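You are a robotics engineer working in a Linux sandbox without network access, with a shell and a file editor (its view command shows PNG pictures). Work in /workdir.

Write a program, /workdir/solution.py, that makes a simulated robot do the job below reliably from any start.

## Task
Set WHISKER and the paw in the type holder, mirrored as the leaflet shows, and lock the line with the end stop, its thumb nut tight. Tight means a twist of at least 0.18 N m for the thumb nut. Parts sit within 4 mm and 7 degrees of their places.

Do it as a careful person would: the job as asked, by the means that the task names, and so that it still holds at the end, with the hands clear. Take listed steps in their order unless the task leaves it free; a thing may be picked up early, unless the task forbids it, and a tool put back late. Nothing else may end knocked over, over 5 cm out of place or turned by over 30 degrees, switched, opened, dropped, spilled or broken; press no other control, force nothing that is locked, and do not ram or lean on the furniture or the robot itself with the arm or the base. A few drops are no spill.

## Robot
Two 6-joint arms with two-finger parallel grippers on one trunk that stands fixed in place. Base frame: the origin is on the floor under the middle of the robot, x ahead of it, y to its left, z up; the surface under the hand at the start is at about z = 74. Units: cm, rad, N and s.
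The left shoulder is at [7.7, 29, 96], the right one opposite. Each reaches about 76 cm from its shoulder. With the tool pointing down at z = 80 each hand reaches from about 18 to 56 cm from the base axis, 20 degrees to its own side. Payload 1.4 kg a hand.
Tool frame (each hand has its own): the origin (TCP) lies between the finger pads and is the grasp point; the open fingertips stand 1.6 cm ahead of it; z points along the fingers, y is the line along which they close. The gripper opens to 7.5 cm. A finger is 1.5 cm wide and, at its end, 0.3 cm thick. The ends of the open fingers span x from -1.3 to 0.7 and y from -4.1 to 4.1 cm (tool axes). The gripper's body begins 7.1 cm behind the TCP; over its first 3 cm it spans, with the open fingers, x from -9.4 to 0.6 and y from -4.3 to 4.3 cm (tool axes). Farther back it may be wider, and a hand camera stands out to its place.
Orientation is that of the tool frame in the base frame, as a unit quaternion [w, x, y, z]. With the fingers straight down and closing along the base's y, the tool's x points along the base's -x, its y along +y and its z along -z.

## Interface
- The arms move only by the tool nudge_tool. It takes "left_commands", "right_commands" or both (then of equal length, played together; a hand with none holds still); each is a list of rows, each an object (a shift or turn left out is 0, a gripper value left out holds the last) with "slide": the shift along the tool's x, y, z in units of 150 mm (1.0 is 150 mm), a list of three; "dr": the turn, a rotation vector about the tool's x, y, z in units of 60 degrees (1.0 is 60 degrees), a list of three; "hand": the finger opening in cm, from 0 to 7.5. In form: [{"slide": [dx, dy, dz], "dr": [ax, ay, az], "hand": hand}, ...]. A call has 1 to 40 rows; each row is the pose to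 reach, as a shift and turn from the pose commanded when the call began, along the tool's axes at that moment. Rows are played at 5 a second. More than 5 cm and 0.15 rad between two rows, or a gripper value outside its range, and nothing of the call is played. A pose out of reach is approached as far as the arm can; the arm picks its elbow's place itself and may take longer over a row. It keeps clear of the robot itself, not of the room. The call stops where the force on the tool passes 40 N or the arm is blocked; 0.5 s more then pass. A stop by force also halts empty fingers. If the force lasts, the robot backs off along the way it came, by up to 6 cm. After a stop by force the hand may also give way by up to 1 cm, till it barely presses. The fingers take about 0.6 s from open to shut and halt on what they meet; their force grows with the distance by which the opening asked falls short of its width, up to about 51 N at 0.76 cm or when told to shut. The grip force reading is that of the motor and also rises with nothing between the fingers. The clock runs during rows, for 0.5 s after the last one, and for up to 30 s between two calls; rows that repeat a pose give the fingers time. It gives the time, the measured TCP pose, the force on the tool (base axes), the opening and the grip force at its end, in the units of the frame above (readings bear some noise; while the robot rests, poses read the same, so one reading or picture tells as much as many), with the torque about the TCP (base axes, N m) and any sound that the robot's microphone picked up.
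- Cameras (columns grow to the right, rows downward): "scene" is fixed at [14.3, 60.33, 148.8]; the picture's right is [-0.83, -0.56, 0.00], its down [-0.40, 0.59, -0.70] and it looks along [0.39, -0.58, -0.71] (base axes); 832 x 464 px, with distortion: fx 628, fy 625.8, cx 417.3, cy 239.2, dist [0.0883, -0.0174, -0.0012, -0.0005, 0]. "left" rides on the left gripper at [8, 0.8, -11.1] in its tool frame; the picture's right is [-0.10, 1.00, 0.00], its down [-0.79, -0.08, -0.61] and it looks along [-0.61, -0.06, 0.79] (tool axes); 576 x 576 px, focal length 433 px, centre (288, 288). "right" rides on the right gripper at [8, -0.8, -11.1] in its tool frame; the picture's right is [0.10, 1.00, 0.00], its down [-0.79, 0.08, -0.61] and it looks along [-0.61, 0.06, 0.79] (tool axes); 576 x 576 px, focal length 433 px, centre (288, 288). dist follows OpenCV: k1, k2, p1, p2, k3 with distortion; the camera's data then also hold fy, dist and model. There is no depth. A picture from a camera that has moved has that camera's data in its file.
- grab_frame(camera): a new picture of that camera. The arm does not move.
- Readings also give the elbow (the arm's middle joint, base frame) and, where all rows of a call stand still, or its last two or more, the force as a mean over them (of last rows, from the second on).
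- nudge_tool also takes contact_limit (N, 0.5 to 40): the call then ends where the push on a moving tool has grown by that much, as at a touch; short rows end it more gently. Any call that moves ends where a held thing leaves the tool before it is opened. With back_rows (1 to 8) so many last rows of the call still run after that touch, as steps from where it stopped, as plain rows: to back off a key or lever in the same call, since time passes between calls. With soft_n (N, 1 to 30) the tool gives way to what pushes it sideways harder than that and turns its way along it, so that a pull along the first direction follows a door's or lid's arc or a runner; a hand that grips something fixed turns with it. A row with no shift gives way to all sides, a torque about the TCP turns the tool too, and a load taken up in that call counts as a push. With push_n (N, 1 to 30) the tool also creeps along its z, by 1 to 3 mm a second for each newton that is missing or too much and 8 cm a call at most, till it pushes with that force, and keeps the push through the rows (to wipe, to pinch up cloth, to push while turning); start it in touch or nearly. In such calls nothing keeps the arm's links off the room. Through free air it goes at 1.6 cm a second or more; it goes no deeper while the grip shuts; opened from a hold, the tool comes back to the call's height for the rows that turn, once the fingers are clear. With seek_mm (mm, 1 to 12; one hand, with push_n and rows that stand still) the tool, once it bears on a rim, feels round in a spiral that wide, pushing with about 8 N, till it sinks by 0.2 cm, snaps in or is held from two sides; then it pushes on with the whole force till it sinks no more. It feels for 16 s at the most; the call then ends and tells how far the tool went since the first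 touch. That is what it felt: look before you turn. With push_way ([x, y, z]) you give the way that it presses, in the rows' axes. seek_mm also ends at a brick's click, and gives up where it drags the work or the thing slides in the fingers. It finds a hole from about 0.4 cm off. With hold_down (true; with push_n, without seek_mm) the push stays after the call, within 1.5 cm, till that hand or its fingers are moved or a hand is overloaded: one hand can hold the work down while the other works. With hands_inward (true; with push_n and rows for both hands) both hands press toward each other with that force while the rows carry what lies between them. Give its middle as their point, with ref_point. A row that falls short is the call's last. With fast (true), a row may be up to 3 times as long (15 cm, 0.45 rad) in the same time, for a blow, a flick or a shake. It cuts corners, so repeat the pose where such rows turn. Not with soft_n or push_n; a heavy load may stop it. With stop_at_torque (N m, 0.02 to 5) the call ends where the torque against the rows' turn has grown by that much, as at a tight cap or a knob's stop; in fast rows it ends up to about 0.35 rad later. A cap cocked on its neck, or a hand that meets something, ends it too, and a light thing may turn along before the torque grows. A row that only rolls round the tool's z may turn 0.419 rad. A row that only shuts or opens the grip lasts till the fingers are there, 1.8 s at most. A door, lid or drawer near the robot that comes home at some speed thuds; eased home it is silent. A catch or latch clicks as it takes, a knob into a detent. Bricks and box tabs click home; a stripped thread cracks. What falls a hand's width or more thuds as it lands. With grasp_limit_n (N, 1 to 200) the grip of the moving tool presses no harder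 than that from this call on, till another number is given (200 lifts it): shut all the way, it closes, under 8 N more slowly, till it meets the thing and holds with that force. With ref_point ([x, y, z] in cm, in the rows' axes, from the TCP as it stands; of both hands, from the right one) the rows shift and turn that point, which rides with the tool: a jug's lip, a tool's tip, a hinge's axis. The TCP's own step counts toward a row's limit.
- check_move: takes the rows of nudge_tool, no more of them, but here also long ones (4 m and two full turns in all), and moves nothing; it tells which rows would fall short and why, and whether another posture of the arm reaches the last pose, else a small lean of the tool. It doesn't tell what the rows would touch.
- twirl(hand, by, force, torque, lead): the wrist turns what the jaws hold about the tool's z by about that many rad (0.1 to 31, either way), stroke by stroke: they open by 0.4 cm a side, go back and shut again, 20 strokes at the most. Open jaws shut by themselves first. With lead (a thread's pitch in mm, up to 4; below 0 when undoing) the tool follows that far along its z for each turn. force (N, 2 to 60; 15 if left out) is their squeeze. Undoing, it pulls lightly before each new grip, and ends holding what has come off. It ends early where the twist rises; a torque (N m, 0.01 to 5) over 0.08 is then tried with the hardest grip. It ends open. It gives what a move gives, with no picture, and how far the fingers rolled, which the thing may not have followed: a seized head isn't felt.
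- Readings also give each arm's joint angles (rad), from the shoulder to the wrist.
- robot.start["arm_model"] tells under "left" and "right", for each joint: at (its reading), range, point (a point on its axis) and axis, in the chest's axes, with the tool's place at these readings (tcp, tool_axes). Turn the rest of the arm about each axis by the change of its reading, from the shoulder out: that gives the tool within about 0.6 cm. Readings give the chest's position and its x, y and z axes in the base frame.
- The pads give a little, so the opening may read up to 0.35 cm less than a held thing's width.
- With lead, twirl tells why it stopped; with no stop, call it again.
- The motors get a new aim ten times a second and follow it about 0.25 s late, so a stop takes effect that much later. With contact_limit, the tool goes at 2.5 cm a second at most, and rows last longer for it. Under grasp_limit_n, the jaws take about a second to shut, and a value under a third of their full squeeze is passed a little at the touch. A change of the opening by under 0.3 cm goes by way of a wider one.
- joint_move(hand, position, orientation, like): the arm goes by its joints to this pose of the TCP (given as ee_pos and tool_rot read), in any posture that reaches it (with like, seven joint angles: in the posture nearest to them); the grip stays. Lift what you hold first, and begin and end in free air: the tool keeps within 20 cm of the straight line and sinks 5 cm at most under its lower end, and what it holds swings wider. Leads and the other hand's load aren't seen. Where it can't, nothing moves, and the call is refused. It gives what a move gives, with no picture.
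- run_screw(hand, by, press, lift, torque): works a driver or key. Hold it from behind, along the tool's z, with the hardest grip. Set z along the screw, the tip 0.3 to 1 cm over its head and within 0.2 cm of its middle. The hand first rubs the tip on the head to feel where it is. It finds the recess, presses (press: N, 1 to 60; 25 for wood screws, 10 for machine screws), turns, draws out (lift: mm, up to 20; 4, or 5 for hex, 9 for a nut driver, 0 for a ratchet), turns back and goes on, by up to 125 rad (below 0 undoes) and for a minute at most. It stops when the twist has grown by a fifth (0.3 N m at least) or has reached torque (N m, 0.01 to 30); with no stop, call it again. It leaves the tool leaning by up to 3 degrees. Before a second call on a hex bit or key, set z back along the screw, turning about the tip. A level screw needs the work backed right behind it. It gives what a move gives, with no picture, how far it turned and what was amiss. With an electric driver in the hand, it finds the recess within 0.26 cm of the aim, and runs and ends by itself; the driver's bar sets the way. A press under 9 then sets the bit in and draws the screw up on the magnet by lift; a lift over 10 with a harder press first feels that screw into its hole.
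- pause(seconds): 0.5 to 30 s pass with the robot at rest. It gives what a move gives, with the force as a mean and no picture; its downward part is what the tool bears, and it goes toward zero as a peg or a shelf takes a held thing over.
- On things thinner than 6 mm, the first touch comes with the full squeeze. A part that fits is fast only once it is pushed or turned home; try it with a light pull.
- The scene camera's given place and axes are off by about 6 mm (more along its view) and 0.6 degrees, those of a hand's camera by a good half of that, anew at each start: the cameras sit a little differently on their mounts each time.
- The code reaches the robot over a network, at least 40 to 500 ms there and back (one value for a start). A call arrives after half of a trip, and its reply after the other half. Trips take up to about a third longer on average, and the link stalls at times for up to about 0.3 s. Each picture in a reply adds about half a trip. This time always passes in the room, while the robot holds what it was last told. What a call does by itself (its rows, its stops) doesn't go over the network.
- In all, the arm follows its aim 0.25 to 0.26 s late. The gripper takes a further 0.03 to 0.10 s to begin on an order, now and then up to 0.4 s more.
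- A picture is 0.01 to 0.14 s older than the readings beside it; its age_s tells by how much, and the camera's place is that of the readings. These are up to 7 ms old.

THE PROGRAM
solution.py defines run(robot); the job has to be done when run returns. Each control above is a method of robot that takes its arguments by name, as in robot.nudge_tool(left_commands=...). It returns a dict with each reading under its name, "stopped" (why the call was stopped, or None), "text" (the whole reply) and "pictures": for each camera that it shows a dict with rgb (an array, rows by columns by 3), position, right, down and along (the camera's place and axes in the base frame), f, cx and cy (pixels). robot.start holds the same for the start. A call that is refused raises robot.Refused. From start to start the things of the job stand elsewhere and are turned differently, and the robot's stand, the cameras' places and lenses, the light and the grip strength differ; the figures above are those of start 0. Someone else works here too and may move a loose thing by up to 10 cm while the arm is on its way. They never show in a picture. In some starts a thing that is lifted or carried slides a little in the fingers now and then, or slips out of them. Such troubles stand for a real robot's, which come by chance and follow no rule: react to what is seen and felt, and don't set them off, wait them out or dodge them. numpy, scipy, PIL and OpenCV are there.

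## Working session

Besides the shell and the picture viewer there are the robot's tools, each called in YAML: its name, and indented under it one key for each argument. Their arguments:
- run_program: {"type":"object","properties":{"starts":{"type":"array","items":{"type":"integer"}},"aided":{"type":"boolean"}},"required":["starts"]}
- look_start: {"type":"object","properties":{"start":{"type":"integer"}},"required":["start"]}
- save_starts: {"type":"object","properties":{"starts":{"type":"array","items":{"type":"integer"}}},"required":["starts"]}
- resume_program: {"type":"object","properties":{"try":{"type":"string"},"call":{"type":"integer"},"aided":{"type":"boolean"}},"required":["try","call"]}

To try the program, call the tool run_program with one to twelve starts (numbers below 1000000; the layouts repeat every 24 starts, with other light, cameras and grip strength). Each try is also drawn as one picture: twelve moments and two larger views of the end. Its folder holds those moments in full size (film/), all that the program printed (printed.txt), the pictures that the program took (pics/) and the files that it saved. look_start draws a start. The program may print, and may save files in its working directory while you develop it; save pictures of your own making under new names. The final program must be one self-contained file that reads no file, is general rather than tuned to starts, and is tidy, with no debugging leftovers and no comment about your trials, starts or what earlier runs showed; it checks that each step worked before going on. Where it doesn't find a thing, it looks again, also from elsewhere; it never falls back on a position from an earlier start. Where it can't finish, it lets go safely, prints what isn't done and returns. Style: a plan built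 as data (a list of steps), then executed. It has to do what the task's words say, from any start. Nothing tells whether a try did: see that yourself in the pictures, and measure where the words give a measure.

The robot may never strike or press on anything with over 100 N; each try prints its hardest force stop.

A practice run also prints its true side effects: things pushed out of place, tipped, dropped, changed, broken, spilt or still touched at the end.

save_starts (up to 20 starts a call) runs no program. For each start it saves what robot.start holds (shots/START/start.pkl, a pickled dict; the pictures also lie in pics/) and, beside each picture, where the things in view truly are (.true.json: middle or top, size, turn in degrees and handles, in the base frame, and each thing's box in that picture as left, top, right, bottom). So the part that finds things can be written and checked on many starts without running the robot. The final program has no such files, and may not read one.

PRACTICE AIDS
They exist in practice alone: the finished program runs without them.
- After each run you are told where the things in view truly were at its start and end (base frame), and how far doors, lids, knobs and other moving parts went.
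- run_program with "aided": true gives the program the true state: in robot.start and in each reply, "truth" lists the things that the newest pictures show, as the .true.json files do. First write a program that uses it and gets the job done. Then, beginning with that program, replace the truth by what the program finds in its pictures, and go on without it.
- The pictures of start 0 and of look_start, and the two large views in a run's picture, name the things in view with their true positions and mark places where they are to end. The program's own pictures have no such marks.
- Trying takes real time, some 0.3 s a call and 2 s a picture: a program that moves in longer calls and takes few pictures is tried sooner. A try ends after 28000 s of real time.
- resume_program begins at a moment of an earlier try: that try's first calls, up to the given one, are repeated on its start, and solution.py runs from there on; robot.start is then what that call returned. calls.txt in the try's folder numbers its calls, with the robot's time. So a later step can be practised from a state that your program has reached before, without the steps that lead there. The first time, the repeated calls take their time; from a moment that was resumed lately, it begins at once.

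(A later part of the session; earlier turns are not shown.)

```bash
cd /workdir; ls; wc -l src/*.py; cat tools/build.py; ls runs | tail -5
```

```text
exp
pics
runs
shots
solution.py
src
start0
tools
view
   172 src/a_base.py
   118 src/b_things.py
   204 src/c_view.py
   306 src/d_arm.py
   274 src/e_find.py
   326 src/f_bench.py
   269 src/g_plan.py
   272 src/h_hold.py
    44 src/i_tow.py
    95 src/j_nut.py
   178 src/k_job.py
    84 src/z_dev.py
  2342 total
import sys,glob
# usage: build.py final | build.py dev [extra files]
mode=sys.argv[1]; files=sorted(f for f in glob.glob('/workdir/src/[a-y]_*.py'))
if mode!='final': files+=sys.argv[2:]+['/workdir/src/z_dev.py']
s=''.join(l for f in files for l in open(f) if mode!='final' or not l.rstrip().endswith('#D')); compile(s,'solution','exec'); open('/workdir/solution.py','w').write(s); print(len(s.split('\n')),'lines')
045_start90
045_start91
045_start92
045_start93
045_start94
```

```bash
cd /workdir; cat src/a_base.py src/b_things.py
```

```text
"""Set a line of brass type in the type holder and lock it with the end stop and the thumb nut.

Units: cm, rad, N and s. Poses are 4 x 4 matrices. The frame of a thing lies in the middle of its
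underside; in the holder and in a type, x points to the closed end and y to the top of the letters.
"""
import collections
import copy
import itertools
from dataclasses import dataclass
from functools import cached_property

import cv2
import numpy as np
from scipy import ndimage
from scipy.spatial import ConvexHull
from scipy.spatial.transform import Rotation

TABLE = 74.0
DEG = np.pi / 180
HANDS = ("left", "right")


# ---------------------------------------------------------------------------------- geometry

def turn(x=0.0, y=0.0, z=0.0):
    """The pose that is turned by this rotation vector."""
    pose = np.eye(4)
    pose[:3, :3] = cv2.Rodrigues(np.array([x, y, z], float))[0]
    return pose


def shift(x=0.0, y=0.0, z=0.0):
    pose = np.eye(4)
    pose[:3, 3] = x, y, z
    return pose


def inverse(pose):
    out = np.eye(4)
    out[:3, :3] = pose[:3, :3].T
    out[:3, 3] = -pose[:3, :3].T @ pose[:3, 3]
    return out


def carry(pose, points):
    return np.asarray(points, float) @ pose[:3, :3].T + pose[:3, 3]


def from_vector(v):
    return shift(*v[:3]) @ turn(*v[3:])


def to_vector(pose):
    return np.r_[pose[:3, 3], Rotation.from_matrix(pose[:3, :3]).as_rotvec()]


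def offset(pose, place):
    """The shift and turn from the place to the pose, along the axes in which both are given."""
    return np.r_[pose[:3, 3] - place[:3, 3], to_vector(pose @ inverse(place))[3:]]


def flat(x, y, yaw, z=TABLE):
    return shift(x, y, z) @ turn(z=yaw)


def pointing(heading, tilt):
    """The fingers point down, tilted toward the heading; the hand's camera looks toward it, too."""
    return turn(z=heading) @ turn(y=np.pi - tilt)


def yaw_of(pose):
    return np.arctan2(pose[1, 0] - pose[0, 1], pose[0, 0] + pose[1, 1])


def lean_of(pose):
    return np.arccos(np.clip(pose[2, 2], -1, 1))


def levelled(pose, z=TABLE):
    return flat(pose[0, 3], pose[1, 3], yaw_of(pose), z)


def settled(pose):
    """The pose with the axis that is nearly plumb, if there is one, made so."""
    k = np.abs(pose[2, :3]).argmax()
    fix = np.cross(pose[:3, k] * np.sign(pose[2, k]), [0, 0, 1])
    return pose if np.linalg.norm(fix) > 0.17 else pose @ turn(*fix @ pose[:3, :3])


def apart(a, b):
    """The level distance between two poses."""
    return np.hypot(*(a[:2, 3] - b[:2, 3]))


def wrap(angle):
    return (angle + np.pi) % (2 * np.pi) - np.pi


def box(xs, ys, zs):
    return np.array(list(itertools.product(xs, ys, zs)), float)


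def ring(radius, z, x=0.0, sides=16):
    a = np.linspace(0, 2 * np.pi, sides + 1)
    return np.c_[x + radius * np.cos(a), radius * np.sin(a), np.full(sides + 1, z)]


CUBE = [turn(*vector).round() for vector in Rotation.create_group("O").as_rotvec()]


class Shape:
    """A union of convex solids and drawn lines, held as points along its edges."""

    def __init__(self, solids, lines=(), spacing=0.12):
        self.planes, self.corners = [], np.vstack([*solids, *lines])
        edges = []
        for points in solids:
            hull = ConvexHull(points)
            self.planes.append(np.unique(hull.equations.round(6), axis=0))
            normals = hull.equations[:, :3]
            for i, (face, others) in enumerate(zip(hull.simplices, hull.neighbors)):
                for k, j in enumerate(others):
                    if j > i and normals[i] @ normals[j] < 0.9999:
                        edges.append((*points[np.delete(face, k)], normals[i], normals[j]))
        up = np.array([0.0, 0.0, 1.0])
        for line in lines:
            edges += [(a, b, up, -up) for a, b in zip(line, line[1:])]
        samples = []
        for a, b, n1, n2 in edges:
            length = np.linalg.norm(b - a)
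            count = max(1, round(length / spacing))
            samples += [(a + (b - a) * (k + 0.5) / count, (b - a) / length, n1, n2) for k in range(count)]
        self.points, self.tangents, self.n1, self.n2 = map(np.array, zip(*samples))
        self.sharp = np.sum(self.n1 * self.n2, 1) < 0.82
        self.middle = (self.corners.min(0) + self.corners.max(0)) / 2

    def joined(self, other, pose):
        """This shape with the bulk of another one that has this pose in it. The edges stay its own."""
        both = copy.copy(self)
        both.planes = self.planes + [planes @ inverse(pose) for planes in other.planes]
        return both

    def along_x(self):
        """This shape with only those edges that run along its x."""
        part, keep = copy.copy(self), np.abs(self.tangents[:, 0]) > 0.999
        for name in ("points", "tangents", "n1", "n2", "sharp"):
            setattr(part, name, getattr(self, name)[keep])
        return part

    def distance(self, points):
        """About how far the nearest of these points is from the shape (all in its own frame)."""
        return min((points @ planes[:, :3].T + planes[:, 3]).max(1).min() for planes in self.planes)

    def hides(self, points, eye):
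        """Which of the points this shape hides from the eye (all in its own frame)."""
        hidden = np.zeros(len(points), bool)
        for planes in self.planes:
            start = points @ planes[:, :3].T + planes[:, 3] + 0.015
            rate = (eye - points) @ planes[:, :3].T
            t = -start / np.where(np.abs(rate) < 1e-9, 1e-9, rate)
            enter = np.where(rate < 0, t, 0).max(1)
            leave = np.where(rate >= 0, t, 1).min(1)
            hidden |= np.maximum(enter, 0) < leave
        return hidden

    def seen_from(self, eye):
        """The indices of the edge points that show as an edge from there."""
        front1 = np.sum(self.n1 * (eye - self.points), 1) > 0
        front2 = np.sum(self.n2 * (eye - self.points), 1) > 0
        index = np.flatnonzero(np.where(self.sharp, front1 | front2, front1 ^ front2))
        return index[~self.hides(self.points[index], eye)]



# ---------------------------------------------------------------------------------- the things

PLATE, RAIL_TOP, CLOSED_END, STUD_X, STUD_TOP = 1.2, 2.2, 8.29, -7.61, 4.0
DEPTH, FACE, RELIEF, BEVEL = 1.8, 2.1, 2.3, 0.014
THREAD, PITCH, BOSS = 0.6, 0.1, 0.8
RAIL = np.array([(x, y, z) for x in (-9.7, 9.7)
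                 for y, z in ((0.95, PLATE), (1.72, PLATE), (1.72, RAIL_TOP), (1.1, RAIL_TOP), (0.95, 2.0))])
HOLDER = Shape([np.vstack([box((-9.7, 9.7), (-3.4, 3.4), (0, 1.11)), box((-9.61, 9.61), (-3.31, 3.31), (PLATE,))]),
                RAIL, RAIL * [1, -1, 1], box((CLOSED_END, 9.7), (-0.95, 0.95), (PLATE, 2.16)),
                np.vstack([ring(r, z, STUD_X, 12) for r, z in ((0.3, PLATE), (0.3, 3.93), (0.23, STUD_TOP))])],
               spacing=0.25)

# Flat strips along the holder, as y and z, and how dark the print on the first one is every 0.05 cm.
STRIPS = ((-2.55, PLATE), (2.55, PLATE), (-1.4, RAIL_TOP), (1.4, RAIL_TOP))
PRINT = np.array(list("0" * 157 + "16951014961144347510234320045433311573024434310364223631473048610000159411244"
                      "4431167312552145433310000068400352134212441145113531367203543331135200" + "0" * 57), float)

# Each type's width and the strokes of its mirrored face; a stroke of one point carries its radius.
H = 0.595
FACES = {
    "W": (2.2, [[(-0.83, H), (-0.42, -H), (0, 0.34), (0.42, -H), (0.83, H)]]),
    "H": (1.7, [[(-0.58, H), (-0.58, -H)], [(0.58, H), (0.58, -H)], [(-0.58, 0), (0.58, 0)]]),
    "I": (1.1, [[(-0.27, H), (0.27, H)], [(-0.27, -H), (0.27, -H)], [(0, H), (0, -H)]]),
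    "S": (1.4, [[(-0.43, 0.39), (-0.23, H), (0.23, H), (0.43, 0.39), (0.43, 0.21), (0.23, 0.03),
                 (-0.23, -0.03), (-0.43, -0.21), (-0.43, -0.39), (-0.23, -H), (0.23, -H), (0.43, -0.39)]]),
    "K": (1.6, [[(0.53, H), (0.53, -H)], [(0.53, -0.15), (-0.49, H)], [(0.16, 0.11), (-0.53, -H)]]),
    "E": (1.3, [[(-0.38, H), (0.38, H), (0.38, -H), (-0.38, -H)], [(0.38, 0), (-0.23, 0)]]),
    "R": (1.5, [[(0.48, -H), (0.48, H), (-0.21, H), (-0.43, 0.43), (-0.43, 0.17), (-0.21, 0), (0.48, 0)],
                [(0, 0), (-0.48, -H)]]),
    "paw": (2.0, [(0, -0.32, 0.46), (0.255, 0.56, 0.23), (-0.255, 0.56, 0.23), (0.675, 0.17, 0.23),
                  (-0.675, 0.17, 0.23)]),
}


@dataclass(eq=False)
class Part:
    """A loose part. size is that of its body, place its pose in the holder, alike the number of turns about z
    in which it looks the same (0: any) and hole its hole's x and radius. pose is where it was last seen."""
    name: str
    size: np.ndarray
    shape: Shape
    place: np.ndarray
    alike: int = 1
    glyph: np.ndarray = None
    hole: tuple = None
    pose: np.ndarray = None
    lost: np.ndarray = None

    @property
    def fallen(self):
        return self.pose is not None and lean_of(self.pose) > 0.1

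    def floor(self, pose):
        """The height of its lowest point in this pose."""
        return (self.shape.corners @ pose[2, :3]).min() + pose[2, 3]

    def resting(self, rotation):
        """Its pose when it is turned like this and rests over the origin."""
        pose = rotation @ shift(*-self.shape.middle)
        return shift(z=-self.floor(pose)) @ pose

    def lose(self, pose):
        """It is no longer where it was thought to be."""
        self.pose, self.lost = None, np.r_[pose[:2, 3], TABLE]

    @cached_property
    def sides(self):
        """Its flat sides, each as its normal, points on it and how bright these are, from 0 to 1."""
        sides = []
        for axis, sign in itertools.product(range(3) if self.alike else [2], (1, -1)):
            spans = [[sign * half] if k == axis else np.arange(0.15 - half, half - 0.14, 0.1)
                     for k, half in enumerate(self.size / 2)]
            points = box(*spans) + [0, 0, self.size[2] / 2]
            points = points if self.alike else points[np.hypot(*points[:, :2].T) < 1.2]
            bright = np.ones(len(points))
            if axis == 2 and self.hole is not None:
                bright = 1.0 * (np.hypot(points[:, 0] - self.hole[0], points[:, 1]) > self.hole[1])
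            elif axis == 2 and sign == 1:
                points[:, 2] = RELIEF - 0.05
                bright = self.glyph[tuple(np.rint(200 + 100 * points[:, 1::-1].T).astype(int))]
            sides.append((sign * np.eye(3)[axis], points, bright))
        return sides


def glyph_picture(strokes):
    """The face's relief on a grid of 0.01 cm whose middle is at 200, 200."""
    picture = np.zeros((401, 401), np.uint8)
    for stroke in strokes:
        if isinstance(stroke, tuple):
            x, y, radius = (round(100 * v) for v in stroke)
            cv2.circle(picture, (200 + x, 200 + y), radius, 1, -1)
        else:
            cv2.polylines(picture, [np.rint(200 + 100 * np.array(stroke)).astype(np.int32)], False, 1, 28)
    return picture


def make_parts():
    parts, end = {}, CLOSED_END
    for name, (width, strokes) in FACES.items():
        glyph = glyph_picture(strokes)
        lines = []
        for contour in cv2.findContours(glyph, cv2.RETR_LIST, cv2.CHAIN_APPROX_NONE)[0]:
            line = (cv2.approxPolyDP(contour, 1.5, True)[:, 0] - 200) / 100
            lines.append(np.c_[np.vstack([line, line[0]]), np.full(len(line) + 1, RELIEF)])
        shape = Shape([box((-1, 1), (-1, 1), (0, 1)) * [width / 2 - BEVEL, DEPTH / 2 - BEVEL, FACE]], lines)
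        parts[name] = Part(name, np.array([width, DEPTH, FACE]), shape, shift(end - width / 2, 0, PLATE),
                           2 if name in "HIS" else 1, cv2.GaussianBlur(np.float32(glyph), (0, 0), 6))
        end -= width
    stop = Shape([box((-2.1, 2.1), (-DEPTH / 2, DEPTH / 2), (0, 1.4))], [ring(0.42, z, -0.8) for z in (0, 1.4)])
    parts["end stop"] = Part("end stop", np.array([4.2, DEPTH, 1.4]), stop, shift(STUD_X + 0.8, 0, PLATE),
                             hole=(-0.8, 0.42))
    nut = Shape([np.vstack([ring(1.345, z, sides=32) for z in (0.4, 1.6)]), np.vstack([ring(BOSS, z) for z in (0, 0.4)])],
                [ring(0.33, z) for z in (0, 1.6)])
    parts["thumb nut"] = Part("thumb nut", np.array([2.6, 2.6, 1.6]), nut, shift(STUD_X, 0, PLATE + 1.4), 0,
                              hole=(0.0, 0.33))
    return parts
```

```bash
cd /workdir; cat src/c_view.py src/d_arm.py
```

```text
# ---------------------------------------------------------------------------------- pictures

@dataclass
class Fit:
    """Where a thing was found, the share of its edges that is in view and of those that the picture bears
    out, the covariance of what the picture alone tells (shift and turn about the shape's middle) and, of
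    the holder, how well its ends and its label show."""
    pose: np.ndarray
    support: float = 0.0
    shown: float = 0.0
    cov: np.ndarray = None
    marks: float = 0.0

    @property
    def merit(self):
        return self.support + 0.04 * self.marks

    @property
    def sure(self):
        """Whether this is the holder: the fainter its edges, the better its marks have to show."""
        needed = np.interp(self.support, [0.35, 0.42, 0.5, 0.55, 0.75], [3.2, 2.45, 2.05, 1.45, 1.0], left=np.inf)
        return self.marks > needed and self.shown > 0.15

    def follow(self, new, shape, drift):
        """Weigh this against a newer fit, the thing having drifted by about so much in between."""
        middle = shift(*shape.middle)
        change = to_vector(inverse(self.pose @ middle) @ new.pose @ middle)
        prior = self.cov + np.diag(drift) ** 2
        weight = np.linalg.inv(prior + new.cov)
        if change @ weight @ change > 25:
            return new
        gain = prior @ weight
        pose = self.pose @ middle @ from_vector(gain @ change) @ inverse(middle)
        return Fit(pose, new.support, new.shown, prior - gain @ prior, new.marks)


class View:
    """An undistorted picture, the pose of its camera and the mask of what the own hand hides."""

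    def __init__(self, picture, pose=None):
        rgb = picture["rgb"]
        self.matrix = np.array([[picture["f"], 0, picture["cx"] - 0.5],
                                [0, picture.get("fy", picture["f"]), picture["cy"] - 0.5], [0, 0, 1]])
        if picture.get("dist") is not None:
            rgb = cv2.undistort(rgb, self.matrix, np.asarray(picture["dist"], float))
        self.rgb = rgb.astype(np.float32)
        self.tone = cv2.GaussianBlur(np.log(self.rgb + 20), (0, 0), 0.6)
        self.pose = self.given_pose(picture) if pose is None else pose
        self.free = np.ones(rgb.shape[:2], np.uint8)

    @staticmethod
    def given_pose(picture):
        pose = shift(*picture["position"])
        u, _, v = np.linalg.svd(np.c_[picture["right"], picture["down"], picture["along"]])
        pose[:3, :3] = u @ v
        return pose

    def pixels(self, points):
        p = carry(inverse(self.pose), points) @ self.matrix.T
        return p[..., :2] / np.maximum(p[..., 2:], 1e-3)

    def cover(self, points, margin=3):
        """Mask the convex solid with these corners."""
        outline = [cv2.convexHull(np.round(self.pixels(points)).astype(np.int32))]
        cv2.fillPoly(self.free, outline, 0)
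        cv2.polylines(self.free, outline, True, 0, 2 * margin)

    @staticmethod
    def sample(image, pixels, mode=cv2.INTER_LINEAR):
        pixels = pixels.astype(np.float32)
        out = cv2.remap(image, pixels.reshape(len(pixels), -1, 2), None, mode)
        return out.reshape(pixels.shape[:-1] + image.shape[2:])

    def shows(self, pixels):
        return self.sample(self.free, pixels, cv2.INTER_NEAREST) > 0

    def plan(self, pose, xs, ys):
        """The colours on a grid in the x-y plane of the pose, and where they are valid."""
        x, y = np.meshgrid(xs, ys)
        pixels = self.pixels(carry(pose, np.dstack([x, y, np.zeros_like(x)])))
        return self.sample(self.rgb, pixels), self.shows(pixels)

    def edges(self, shape, pose, index):
        """Where these edge points are in the picture, and which way their edges run there."""
        points = carry(pose, shape.points[index])
        pixels = self.pixels(points)
        along = self.pixels(points + 0.01 * shape.tangents[index] @ pose[:3, :3].T) - pixels
        return pixels, along / (np.linalg.norm(along, axis=1, keepdims=True) + 1e-9)

    @cached_property
    def edge_maps(self):
        """For eight directions: how clearly an edge runs that way near each pixel."""
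        gx, gy = (cv2.Sobel(self.tone, -1, *d, scale=1 / 8) for d in ((1, 0), (0, 1)))
        contrast = np.array([np.linalg.norm(gy * np.cos(a) - gx * np.sin(a), axis=2)
                             for a in np.arange(8, dtype=np.float32) * np.pi / 8])
        strength = (contrast - np.roll(contrast, 4, axis=0)) / (contrast + 0.08) * self.free
        return np.pad(ndimage.gaussian_filter(strength, (0, 1.2, 1.2))[:, 1:-1, 1:-1], ((0, 0), (1, 1), (1, 1)))

    def slide(self, shape, pose, slides):
        """Shift the shape by each of the slides; gives how well its edges show at best, and its pose there."""
        index = shape.seen_from(carry(inverse(pose), self.pose[:3, 3]))[::2]
        along = self.edges(shape, pose, index)[1]
        at = np.rint(self.pixels(carry(pose, shape.points[index]) + slides[:, None])).astype(int)
        at = np.clip(at, 0, np.array(self.free.shape[::-1]) - 1)
        ways = np.rint(np.arctan2(along[:, 1], along[:, 0]) * 8 / np.pi).astype(int) % 8
        scores = self.edge_maps[ways, at[..., 1], at[..., 0]].mean(1)
        return scores.max(), shift(*slides[scores.argmax()]) @ pose

    def scan(self, shape, poses, slides):
        """The best that sliding gives from any of these poses."""
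        return max((self.slide(shape, pose, slides) for pose in poses), key=lambda result: result[0])[1]

    def edge_profiles(self, shape, pose, reach, others):
        """For the visible edge points: the picture's contrast at half pixels across each edge, and how
        far the point goes across it with a small shift and turn of the shape about its middle."""
        index = shape.seen_from(carry(inverse(pose), self.pose[:3, 3]))
        possible = len(index)
        points = carry(pose, shape.points[index])
        clear = self.shows(self.pixels(points)) if possible else np.zeros(0, bool)
        for other, place in others:
            back = inverse(place)
            clear &= ~other.hides(carry(back, points), carry(back, self.pose[:3, 3]))
        index, points = index[clear], points[clear]
        if len(index) < 12:
            return None
        pixels, along = self.edges(shape, pose, index)
        across = along[:, ::-1] * [1, -1]
        slope = np.stack([np.sum((self.pixels(points + 0.01 * axis) - pixels) * across, 1) * 100
                          for axis in pose[:3, :3].T], 1)
        jacobian = np.c_[slope, np.cross(shape.points[index] - shape.middle, slope)]
        steps = np.arange(-2 * reach - 1, 2 * reach + 2) / 2
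        line = pixels[:, None] + steps[:, None] * across[:, None]
        tone = sum(self.sample(self.tone, line + k * along[:, None]) for k in (-1.0, 0.0, 1.0)) / 3
        contrast = np.linalg.norm(tone[:, 2:] - tone[:, :-2], axis=2)
        valid = self.shows(line)
        contrast[~(valid[:, 2:] & valid[:, :-2])] = 0
        return contrast, jacobian, len(index) / possible

    def fit(self, shape, pose, spread, others=(), reach=8):
        """Lay the shape's edges on those of the picture. spread: how unsure the first guess is, as
        shifts along and turns about the shape's axes."""
        spread = np.asarray(spread, float)
        start = pose

        def moved(vector):
            return start @ shift(*shape.middle) @ from_vector(vector) @ shift(*-shape.middle)

        vector = np.zeros(6)
        if reach > 2:
            found = self.edge_profiles(shape, pose, reach, others)
            if found is None:
                return Fit(pose)
            vector = self.search(*found[:2], spread, reach)
        for _ in range(3):
            found = self.edge_profiles(shape, moved(vector), 3, others)
            if found is None:
                return Fit(pose)
            contrast, jacobian, shown = found
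            peaks, weights = self.peaks(contrast)
            change, rows = np.zeros(6), np.arange(len(peaks))
            for scale in (1.2, 0.9, 0.7, 0.6):
                misses = peaks - (jacobian @ change)[:, None]
                likely = weights / (1 + (misses / scale) ** 2) ** 2
                best = likely.argmax(1)
                weighted = jacobian.T * likely[rows, best]
                change = np.linalg.solve(weighted @ jacobian + np.diag(spread ** -2),
                                         weighted @ peaks[rows, best] - vector / spread ** 2)
            vector = vector + change
        hits = (np.abs(misses[rows, best]) < 0.9) * weights[rows, best]
        cov = np.linalg.inv(weighted @ jacobian / 6 + np.diag([0.1] * 3 + [10.0] * 3))
        return Fit(moved(vector), float(hits.mean()), shown, cov)

    @staticmethod
    def search(contrast, jacobian, spread, reach):
        """Narrowing random searches for the small move that puts the most contrast under the edges."""
        rng = np.random.default_rng(0)
        keep = rng.permutation(len(contrast))[:250]
        contrast, jacobian = contrast[keep], jacobian[keep]
        strength = contrast / (contrast + 0.08)
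        strength -= ndimage.gaussian_filter1d(strength, 8, axis=1, mode="nearest")
        tables = [np.pad(ndimage.gaussian_filter1d(strength, blur, axis=1), ((0, 0), (1, 1)))
                  for blur in (3.0, 2.5, 2.0, 1.5, 1.0, 0.7)]
        rows, results = np.arange(len(keep)), []
        for _ in range(1 + reach // 7):
            mean, cov = np.zeros(6), np.diag(spread ** 2)
            for table in tables:
                tries = rng.multivariate_normal(mean, cov, 1000)
                columns = np.clip(np.rint(2 * (tries @ jacobian.T + reach)).astype(int) + 1, 0, table.shape[1] - 1)
                score = table[rows, columns].mean(1) - 0.001 * np.sum((tries / spread) ** 2, 1)
                best = tries[np.argsort(-score)[:30]]
                mean, cov = best[:8].mean(0), 1.3 * np.cov(best.T) + np.diag((0.02 * spread) ** 2)
            results.append((score.max(), mean))
        return max(results, key=lambda result: result[0])[1]

    @staticmethod
    def peaks(contrast):
        """The offsets in pixels and the weights of the contrast's maxima; elsewhere the weight is 0."""
        a, b, c = contrast[:, :-2], contrast[:, 1:-1], contrast[:, 2:]
        top = (b > a) & (b >= c) & (a > 0) & (c > 0)
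        fine = np.where(top, 0.5 * (a - c) / np.minimum(a - 2 * b + c, -1e-9), 0)
        offsets = (np.arange(b.shape[1]) - (b.shape[1] - 1) / 2 + fine) / 2
        return offsets, top * b ** 2 / (b ** 2 + 0.04 ** 2)



# ---------------------------------------------------------------------------------- the arms

SHOULDER = np.array([6.0, 30.0, 96.0])
LINKS = np.array([26.4, 25.225, 7.4])
SHOULDER_OFFSET, ELBOW_BEND = 2.0, -1.811
WRIST_TO_TCP = np.array([4.4, 0.0, 16.63])
LOWEST = np.array([-2.58, -1.535, 0.45, -1.535, 0.035, -2.059])
HIGHEST = np.array([1.2, 2.059, 3.054, 1.535, 3.106, 2.059])
DROOP = np.array([0.0, -0.005, -0.003, 0.0, 0.0, 0.0])
STIFFNESS = np.array([80.0, 80.0, 80.0, 10.0, 10.0, 7.3])
MIRROR = np.diag([1.0, -1.0, 1.0, 1.0])
OPEN, TIP = 7.5, 1.55

# One finger in the tool's axes, with its pad at y = 0: the outline that the camera sees, and its bulk.
FINGER_LINE = np.array([(-3.83, 0, -3.0), (-1.49, 0, 0.54), (-0.48, 0, TIP), (0.6, 0, TIP), (0.6, 0.26, TIP),
                        (0.62, 0.73, -1.17), (0.65, 1.88, -4.0)])
FINGER_BULK = [np.vstack([FINGER_LINE[1:6], (-0.48, 0.26, TIP), (-2.62, 0, -1.17), (-2.62, 0.73, -1.17)]),
               np.vstack([box((-2.62, 0.62), (0, 0.73), (-1.17,)), box((-5.8, 0.7), (0, 2.8), (-6.0,))])]
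FINGER_POINTS = Shape(FINGER_BULK, spacing=0.4).points
BODY_POINTS = np.vstack([Shape([box((-9.4, 0.6), (-4.5, 4.5), (-12, -7))], spacing=2).points,
                         *[ring(np.sqrt(2.4 ** 2 - z ** 2), z - 12, 8.7, 8) for z in (-2.3, -1.3, 0, 1.3, 2.3)]])

# The x and z of the trunk's upper front edge, and the balls round the hand and its camera that keep off it.
TRUNK_EDGE = np.array([17.6, 86.6])
HAND_BALLS, BALL_RADII = np.array([(-4.8, 0, -8.9), (8.9, 0, -12)]), np.array([6.4, 1.3])


def from_trunk(pose):
    beyond = np.maximum(carry(pose, HAND_BALLS)[:, ::2] - TRUNK_EDGE, 0)
    return np.min(np.linalg.norm(beyond, axis=1) - BALL_RADII)


def both_fingers(points, opening):
    return [(points + [0, opening / 2, 0]) * [1, side, 1] for side in (1, -1)]


def link_angles(q):
    return np.cumsum(q[1:4]) + [-np.pi / 2, ELBOW_BEND, -np.pi / 2]


def tremble(q):
    """How far the commands have to swing from row to row to just keep each joint from sticking."""
    return np.array([0.017, 0.009 + 0.001 * LINKS @ np.cos(link_angles(q)), -0.028, 0.025, 0.028, 0.027])


def forward(hand, q):
    """The tool's pose at these six joint angles."""
    a = link_angles(q)
    wrist = shift(SHOULDER_OFFSET + LINKS @ np.cos(a), 0, -LINKS @ np.sin(a))
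    pose = (shift(*SHOULDER) @ turn(z=-q[0]) @ wrist @ turn(y=a[2] - np.pi / 2) @ turn(x=q[4] - np.pi / 2)
            @ pointing(q[5], 0) @ shift(*WRIST_TO_TCP))
    return pose if hand == "left" else MIRROR @ pose @ MIRROR


def backward(hand, pose):
    """The joint angles for this pose of the tool, or None if it is too far."""
    if hand == "right":
        pose = MIRROR @ pose @ MIRROR
    wrist = carry(pose, -WRIST_TO_TCP) - SHOULDER
    q0 = -np.arctan2(wrist[1], wrist[0])
    r = (turn(z=q0) @ pose)[:3, :3] * [-1, 1, -1]
    pitch, roll, spin = np.arctan2(r[0, 2], r[2, 2]), -np.arcsin(r[1, 2]), np.arctan2(r[1, 0], r[1, 1])
    u = np.hypot(*wrist[:2]) - SHOULDER_OFFSET + LINKS[2] * np.sin(pitch)
    v = -wrist[2] - LINKS[2] * np.cos(pitch)
    cosine = (u * u + v * v - LINKS[0] ** 2 - LINKS[1] ** 2) / (2 * LINKS[0] * LINKS[1])
    if abs(cosine) > 1:
        return None
    bend = np.arccos(cosine)
    q1 = np.arctan2(v, u) - np.arctan2(LINKS[1] * np.sin(bend), LINKS[0] + LINKS[1] * cosine) + np.pi / 2
    q2 = bend - ELBOW_BEND - np.pi / 2
    return np.array([q0, q1, q2, pitch + np.pi - q1 - q2, roll + np.pi / 2, spin])


def read_pose(reading, hand):
    w, x, y, z = reading[hand + "_tool_rot"]
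    return shift(*reading[hand + "_ee_pos"]) @ turn(*Rotation.from_quat([x, y, z, w]).as_rotvec())


class Setback(Exception):
    """A step didn't work as meant; it may be tried again."""


class Calibration:
    """A Kalman filter over how each arm is off its readings (joint offsets, sag and the seat of the
    tool) and where the holder lies, which serves as the landmark."""
    ARM_DOUBT = np.r_[np.array([1, 2.5, 2, 2, 1.5, 2]) * DEG, np.full(3, DEG), np.full(3, 0.2), np.full(3, 0.5 * DEG)]

    def __init__(self):
        self.state, self.agreed = np.zeros(33), True
        self.cov = np.diag(np.r_[self.ARM_DOUBT, self.ARM_DOUBT, 10, 10, 1] ** 2)
        for hand in HANDS:
            q = backward("left", shift(40, 18, 84) @ pointing(0, 0))
            self.update(lambda state: (self.tool(hand, q, state) - forward(hand, q))[:3, 3], 0.6 ** 2 * np.eye(3))

    def tool(self, hand, q, state=None):
        """Where the tool truly is at these readings."""
        flaws = (self.state if state is None else state)[15 * HANDS.index(hand):][:15]
        load = np.cumsum((np.cos(link_angles(q)) * [0.8, 0.55, 0.12])[::-1])[::-1]
        return forward(hand, q + flaws[:6] + np.r_[0, load * flaws[6:9], 0, 0]) @ from_vector(flaws[9:])

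    @property
    def holder(self):
        return flat(*self.state[30:])

    def loosen_holder(self, cm, rad, pose=None):
        self.cov[30:, 30:] += np.diag([cm, cm, rad]) ** 2
        if pose is not None:
            self.state[30:] = *pose[:2, 3], yaw_of(pose)

    def update(self, residual, noise):
        """Move the state so that this function of it comes near zero, unless that is too unlikely."""
        state = self.state
        for _ in range(2):
            now = residual(state)
            slope = np.array([residual(state + 1e-4 * step) - now for step in np.eye(len(state))]).T / 1e-4
            surprise = now + slope @ (self.state - state)
            weight = np.linalg.inv(slope @ self.cov @ slope.T + noise)
            gain = self.cov @ slope.T @ weight
            state = self.state - gain @ surprise
        if surprise @ weight @ surprise > 36:
            return False
        self.state, self.cov = state, self.cov - gain @ slope @ self.cov
        return True

    def see_holder(self, view, fit):
        """Learn from a sight of the holder. If a clear one disagrees, or two in a row do, the holder was moved."""
        seen = inverse(view.pose) @ fit.pose @ shift(*HOLDER.middle)

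        def residual(state):
            middle = flat(*state[30:]) @ shift(*HOLDER.middle)
            return to_vector(inverse(middle) @ self.tool(view.arm.hand, view.joints, state) @ view.arm.eye @ seen)

        clear = fit.marks > 2.3
        far = (0.009 if clear else 0.016) * np.linalg.norm(seen[:3, 3])
        noise = fit.cov + np.diag([far] * 3 + [(0.5 if clear else 0.9) * DEG] * 3) ** 2
        before, agreed = (self.state.copy(), self.cov.copy()), self.update(residual, noise)
        if not agreed and (clear or not self.agreed):
            self.loosen_holder(10, 1, fit.pose)
            agreed = self.update(residual, noise)
        if not agreed:
            self.state, self.cov = before
        self.agreed = agreed
        return agreed


class Arm:
    """One arm with its hand and camera. Poses are true ones, as far as the calibration knows."""

    def __init__(self, robot, hand, calibration, pair):
        self.robot, self.hand, self.calibration, self.pair = robot, hand, calibration, pair
        self.side = 1 if hand == "left" else -1
        self.shoulder = SHOULDER * [1, self.side, 1]
        self.take(robot.start)
        self.aim = self.joints
        self.droop = DROOP
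        self.mount = inverse(read_pose(robot.start, hand)) @ View.given_pose(robot.start["pictures"][hand])
        self.eye = self.mount

    def take(self, reading):
        self.reading = reading
        self.joints = backward(self.hand, read_pose(reading, self.hand))
        self.opening = reading[self.hand + "_grip_width"]

    @property
    def pose(self):
        return self.calibration.tool(self.hand, self.joints)

    def bearing(self, point):
        return np.arctan2(*(point - self.shoulder)[1::-1])

    def solve(self, pose, margin=0.08):
        """The readings at which the tool has this pose, or None if the arm can't take it."""
        nominal = pose
        for _ in range(3):
            q = backward(self.hand, nominal)
            if q is None:
                return None
            nominal = nominal @ inverse(self.calibration.tool(self.hand, q)) @ pose
        return q if np.all((q > LOWEST + margin) & (q < HIGHEST - margin)) else None

    def play(self, path, opening=None, fast=False, **options):
        """Command these joint angles one after the other. False if the arm was stopped."""
        rows, moving = [], np.any(np.array(path) != self.aim)
        for q in path:
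            last = rows[-1] if rows else self.aim
            step = to_vector(inverse(forward(self.hand, last)) @ forward(self.hand, q))
            count = int(max(np.linalg.norm(step[:3]) / 4.5, np.linalg.norm(step[3:]) / 0.135) / (1 + 2 * fast)) + 1
            rows += list(np.linspace(last, q, count + 1)[1:])
        for first in range(0, len(rows), 40):
            back, commands = inverse(forward(self.hand, self.aim)), []
            for q in rows[first:first + 40]:
                step = to_vector(back @ forward(self.hand, q))
                commands.append({"slide": list(step[:3] / 15), "dr": list(step[3:] / (60 * DEG))})
                if opening is not None:
                    commands[-1]["hand"] = float(np.clip(opening, 0, OPEN))
            self.take(self.robot.nudge_tool(**{self.hand + "_commands": commands}, fast=fast, **options))
            self.aim = q
            if self.reading["stopped"]:
                self.halt()
                return False
            if moving and "out of reach" in self.reading["text"]:
                self.aim = self.joints
                raise Setback(f"the {self.hand} arm fell short of a pose")
        return True

    def halt(self):
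        """After a stop, the robot takes the measured poses of both hands as their commanded ones."""
        for arm in self.pair:
            arm.take(self.reading)
            arm.aim = arm.joints

    def line(self, q):
        """Steps at an easy pace from the last command to these readings."""
        reach = np.linalg.norm((forward(self.hand, q) - forward(self.hand, self.aim))[:3, 3])
        count = int(max(reach / 2.5, np.abs(q - self.aim).max() / 0.1)) + 1
        return np.linspace(self.aim, q + self.droop, count + 1)[1:]

    def move(self, pose, opening=None):
        """A short plain move. Friction leaves the tool up to a centimetre behind."""
        return self.play(self.line(self.reach(pose)), opening)

    def ease(self, pose, opening=None, pace=0.4, free=True):
        """A short exact move. pace: cm a row. In free air the arm's droop is learnt, too."""
        q = self.reach(pose)
        count = int(np.linalg.norm((pose - self.pose)[:3, 3]) / pace) + 1
        if not self.glide(np.linspace(self.aim - self.droop, q, count + 1)[1:], opening, 1.6 if free else 1.35):
            raise Setback(f"the {self.hand} arm was stopped")
        if free:
            self.droop = np.clip(self.droop + 0.2 * (q - self.joints), DROOP - 0.01, DROOP + 0.01)

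    def above(self, height):
        """The pose so much higher; where that is out of reach, as little nearer to the robot as it takes."""
        poses = [shift(-back, 0, height) @ self.pose for back in (0, 0.25, 0.5, 1, 2, 4)]
        return next((pose for pose in poses if self.solve(pose, 0.02) is not None), self.pose)

    def glide(self, path, opening=None, vigour=1.35):
        """Follow these readings with trembling commands: the joints don't stick, and the arm gives way
        like a spring of about 3 N a cm. False if the arm was stopped."""
        strength = vigour * np.r_[np.ones(len(path) + 5), 0.8, 0.55, 0]
        path = np.vstack([path, np.tile(path[-1], (8, 1))])
        swing = strength * (-1) ** np.arange(len(path))[::-1]
        return self.play([q + self.droop + k * tremble(q) for q, k in zip(path, swing)], opening, fast=True)

    def pressing(self, q, force):
        """The command under which the tool, held at these readings, presses down with this force."""
        levers = [(forward(self.hand, q + 1e-4 * step) - forward(self.hand, q))[2, 3] / 1e-2 for step in np.eye(6)]
        return q - force * np.array(levers) / STIFFNESS

    def relax(self):
        """Stop pressing and twisting."""
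        self.play([self.joints + self.droop] * 2)

    def anchor(self):
        """In free air: make the robot's commanded pose the present one, whatever it was."""
        here, hand = self.reading, self.hand
        try:
            self.take(self.robot.joint_move(hand=hand, position=here[hand + "_ee_pos"], orientation=here[hand + "_tool_rot"],
                                            like=here[hand + "_joint angles"]))
        except self.robot.Refused:
            return
        self.aim = backward(hand, read_pose(here, hand))
        if self.reading["stopped"]:
            self.halt()

    def reach(self, pose):
        q = self.solve(pose, 0.02)
        if q is None:
            raise Setback(f"the {self.hand} arm can't reach a pose")
        return q

    def grip(self, opening, force=200):
        return self.play([self.aim], opening, grasp_limit_n=force)

    def loosen(self, by):
        """Open the fingers by so much. If they meet something, they draw back so as not to wedge in it."""
        before = self.opening
        self.grip(before + by)
        if self.opening < min(before + by, OPEN) - 0.35:
            self.grip((before + self.opening) / 2)

    def look(self):
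        picture = self.robot.grab_frame(camera=self.hand)["pictures"][self.hand]
        view = View(picture)
        view.arm, view.joints = self, backward(self.hand, view.pose @ inverse(self.mount))
        view.pose = self.eye
        for bulk in FINGER_BULK:
            for finger in both_fingers(bulk, self.opening):
                view.cover(finger, 14 if self.eye is self.mount else 3)
        view.cover(box((-9.4, 0.7), (-8, 8), (-9, -6.1)), 8)
        self.aim_view(view)
        return view

    def aim_view(self, view):
        view.pose = self.calibration.tool(self.hand, view.joints) @ self.eye

    def find_fingers(self, views):
        """Learn how the camera sits from where the open fingers show in its pictures."""
        fingers, offsets = Shape([], both_fingers(FINGER_LINE, self.opening)), []
        for view in views:
            bare = copy.copy(view)
            bare.pose, bare.free = self.mount, np.ones_like(view.free)
            fit = bare.fit(fingers, np.eye(4), [0.3, 0.3, 0.3, 1e-4, 1e-4, 1e-4], reach=26)
            offsets.append(bare.fit(fingers, fit.pose, [0.1, 0.1, 0.2, 1e-4, 1e-4, 1e-4], reach=4).pose[:3, 3])
        self.eye = shift(*-np.median(offsets, axis=0)) @ self.mount
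```

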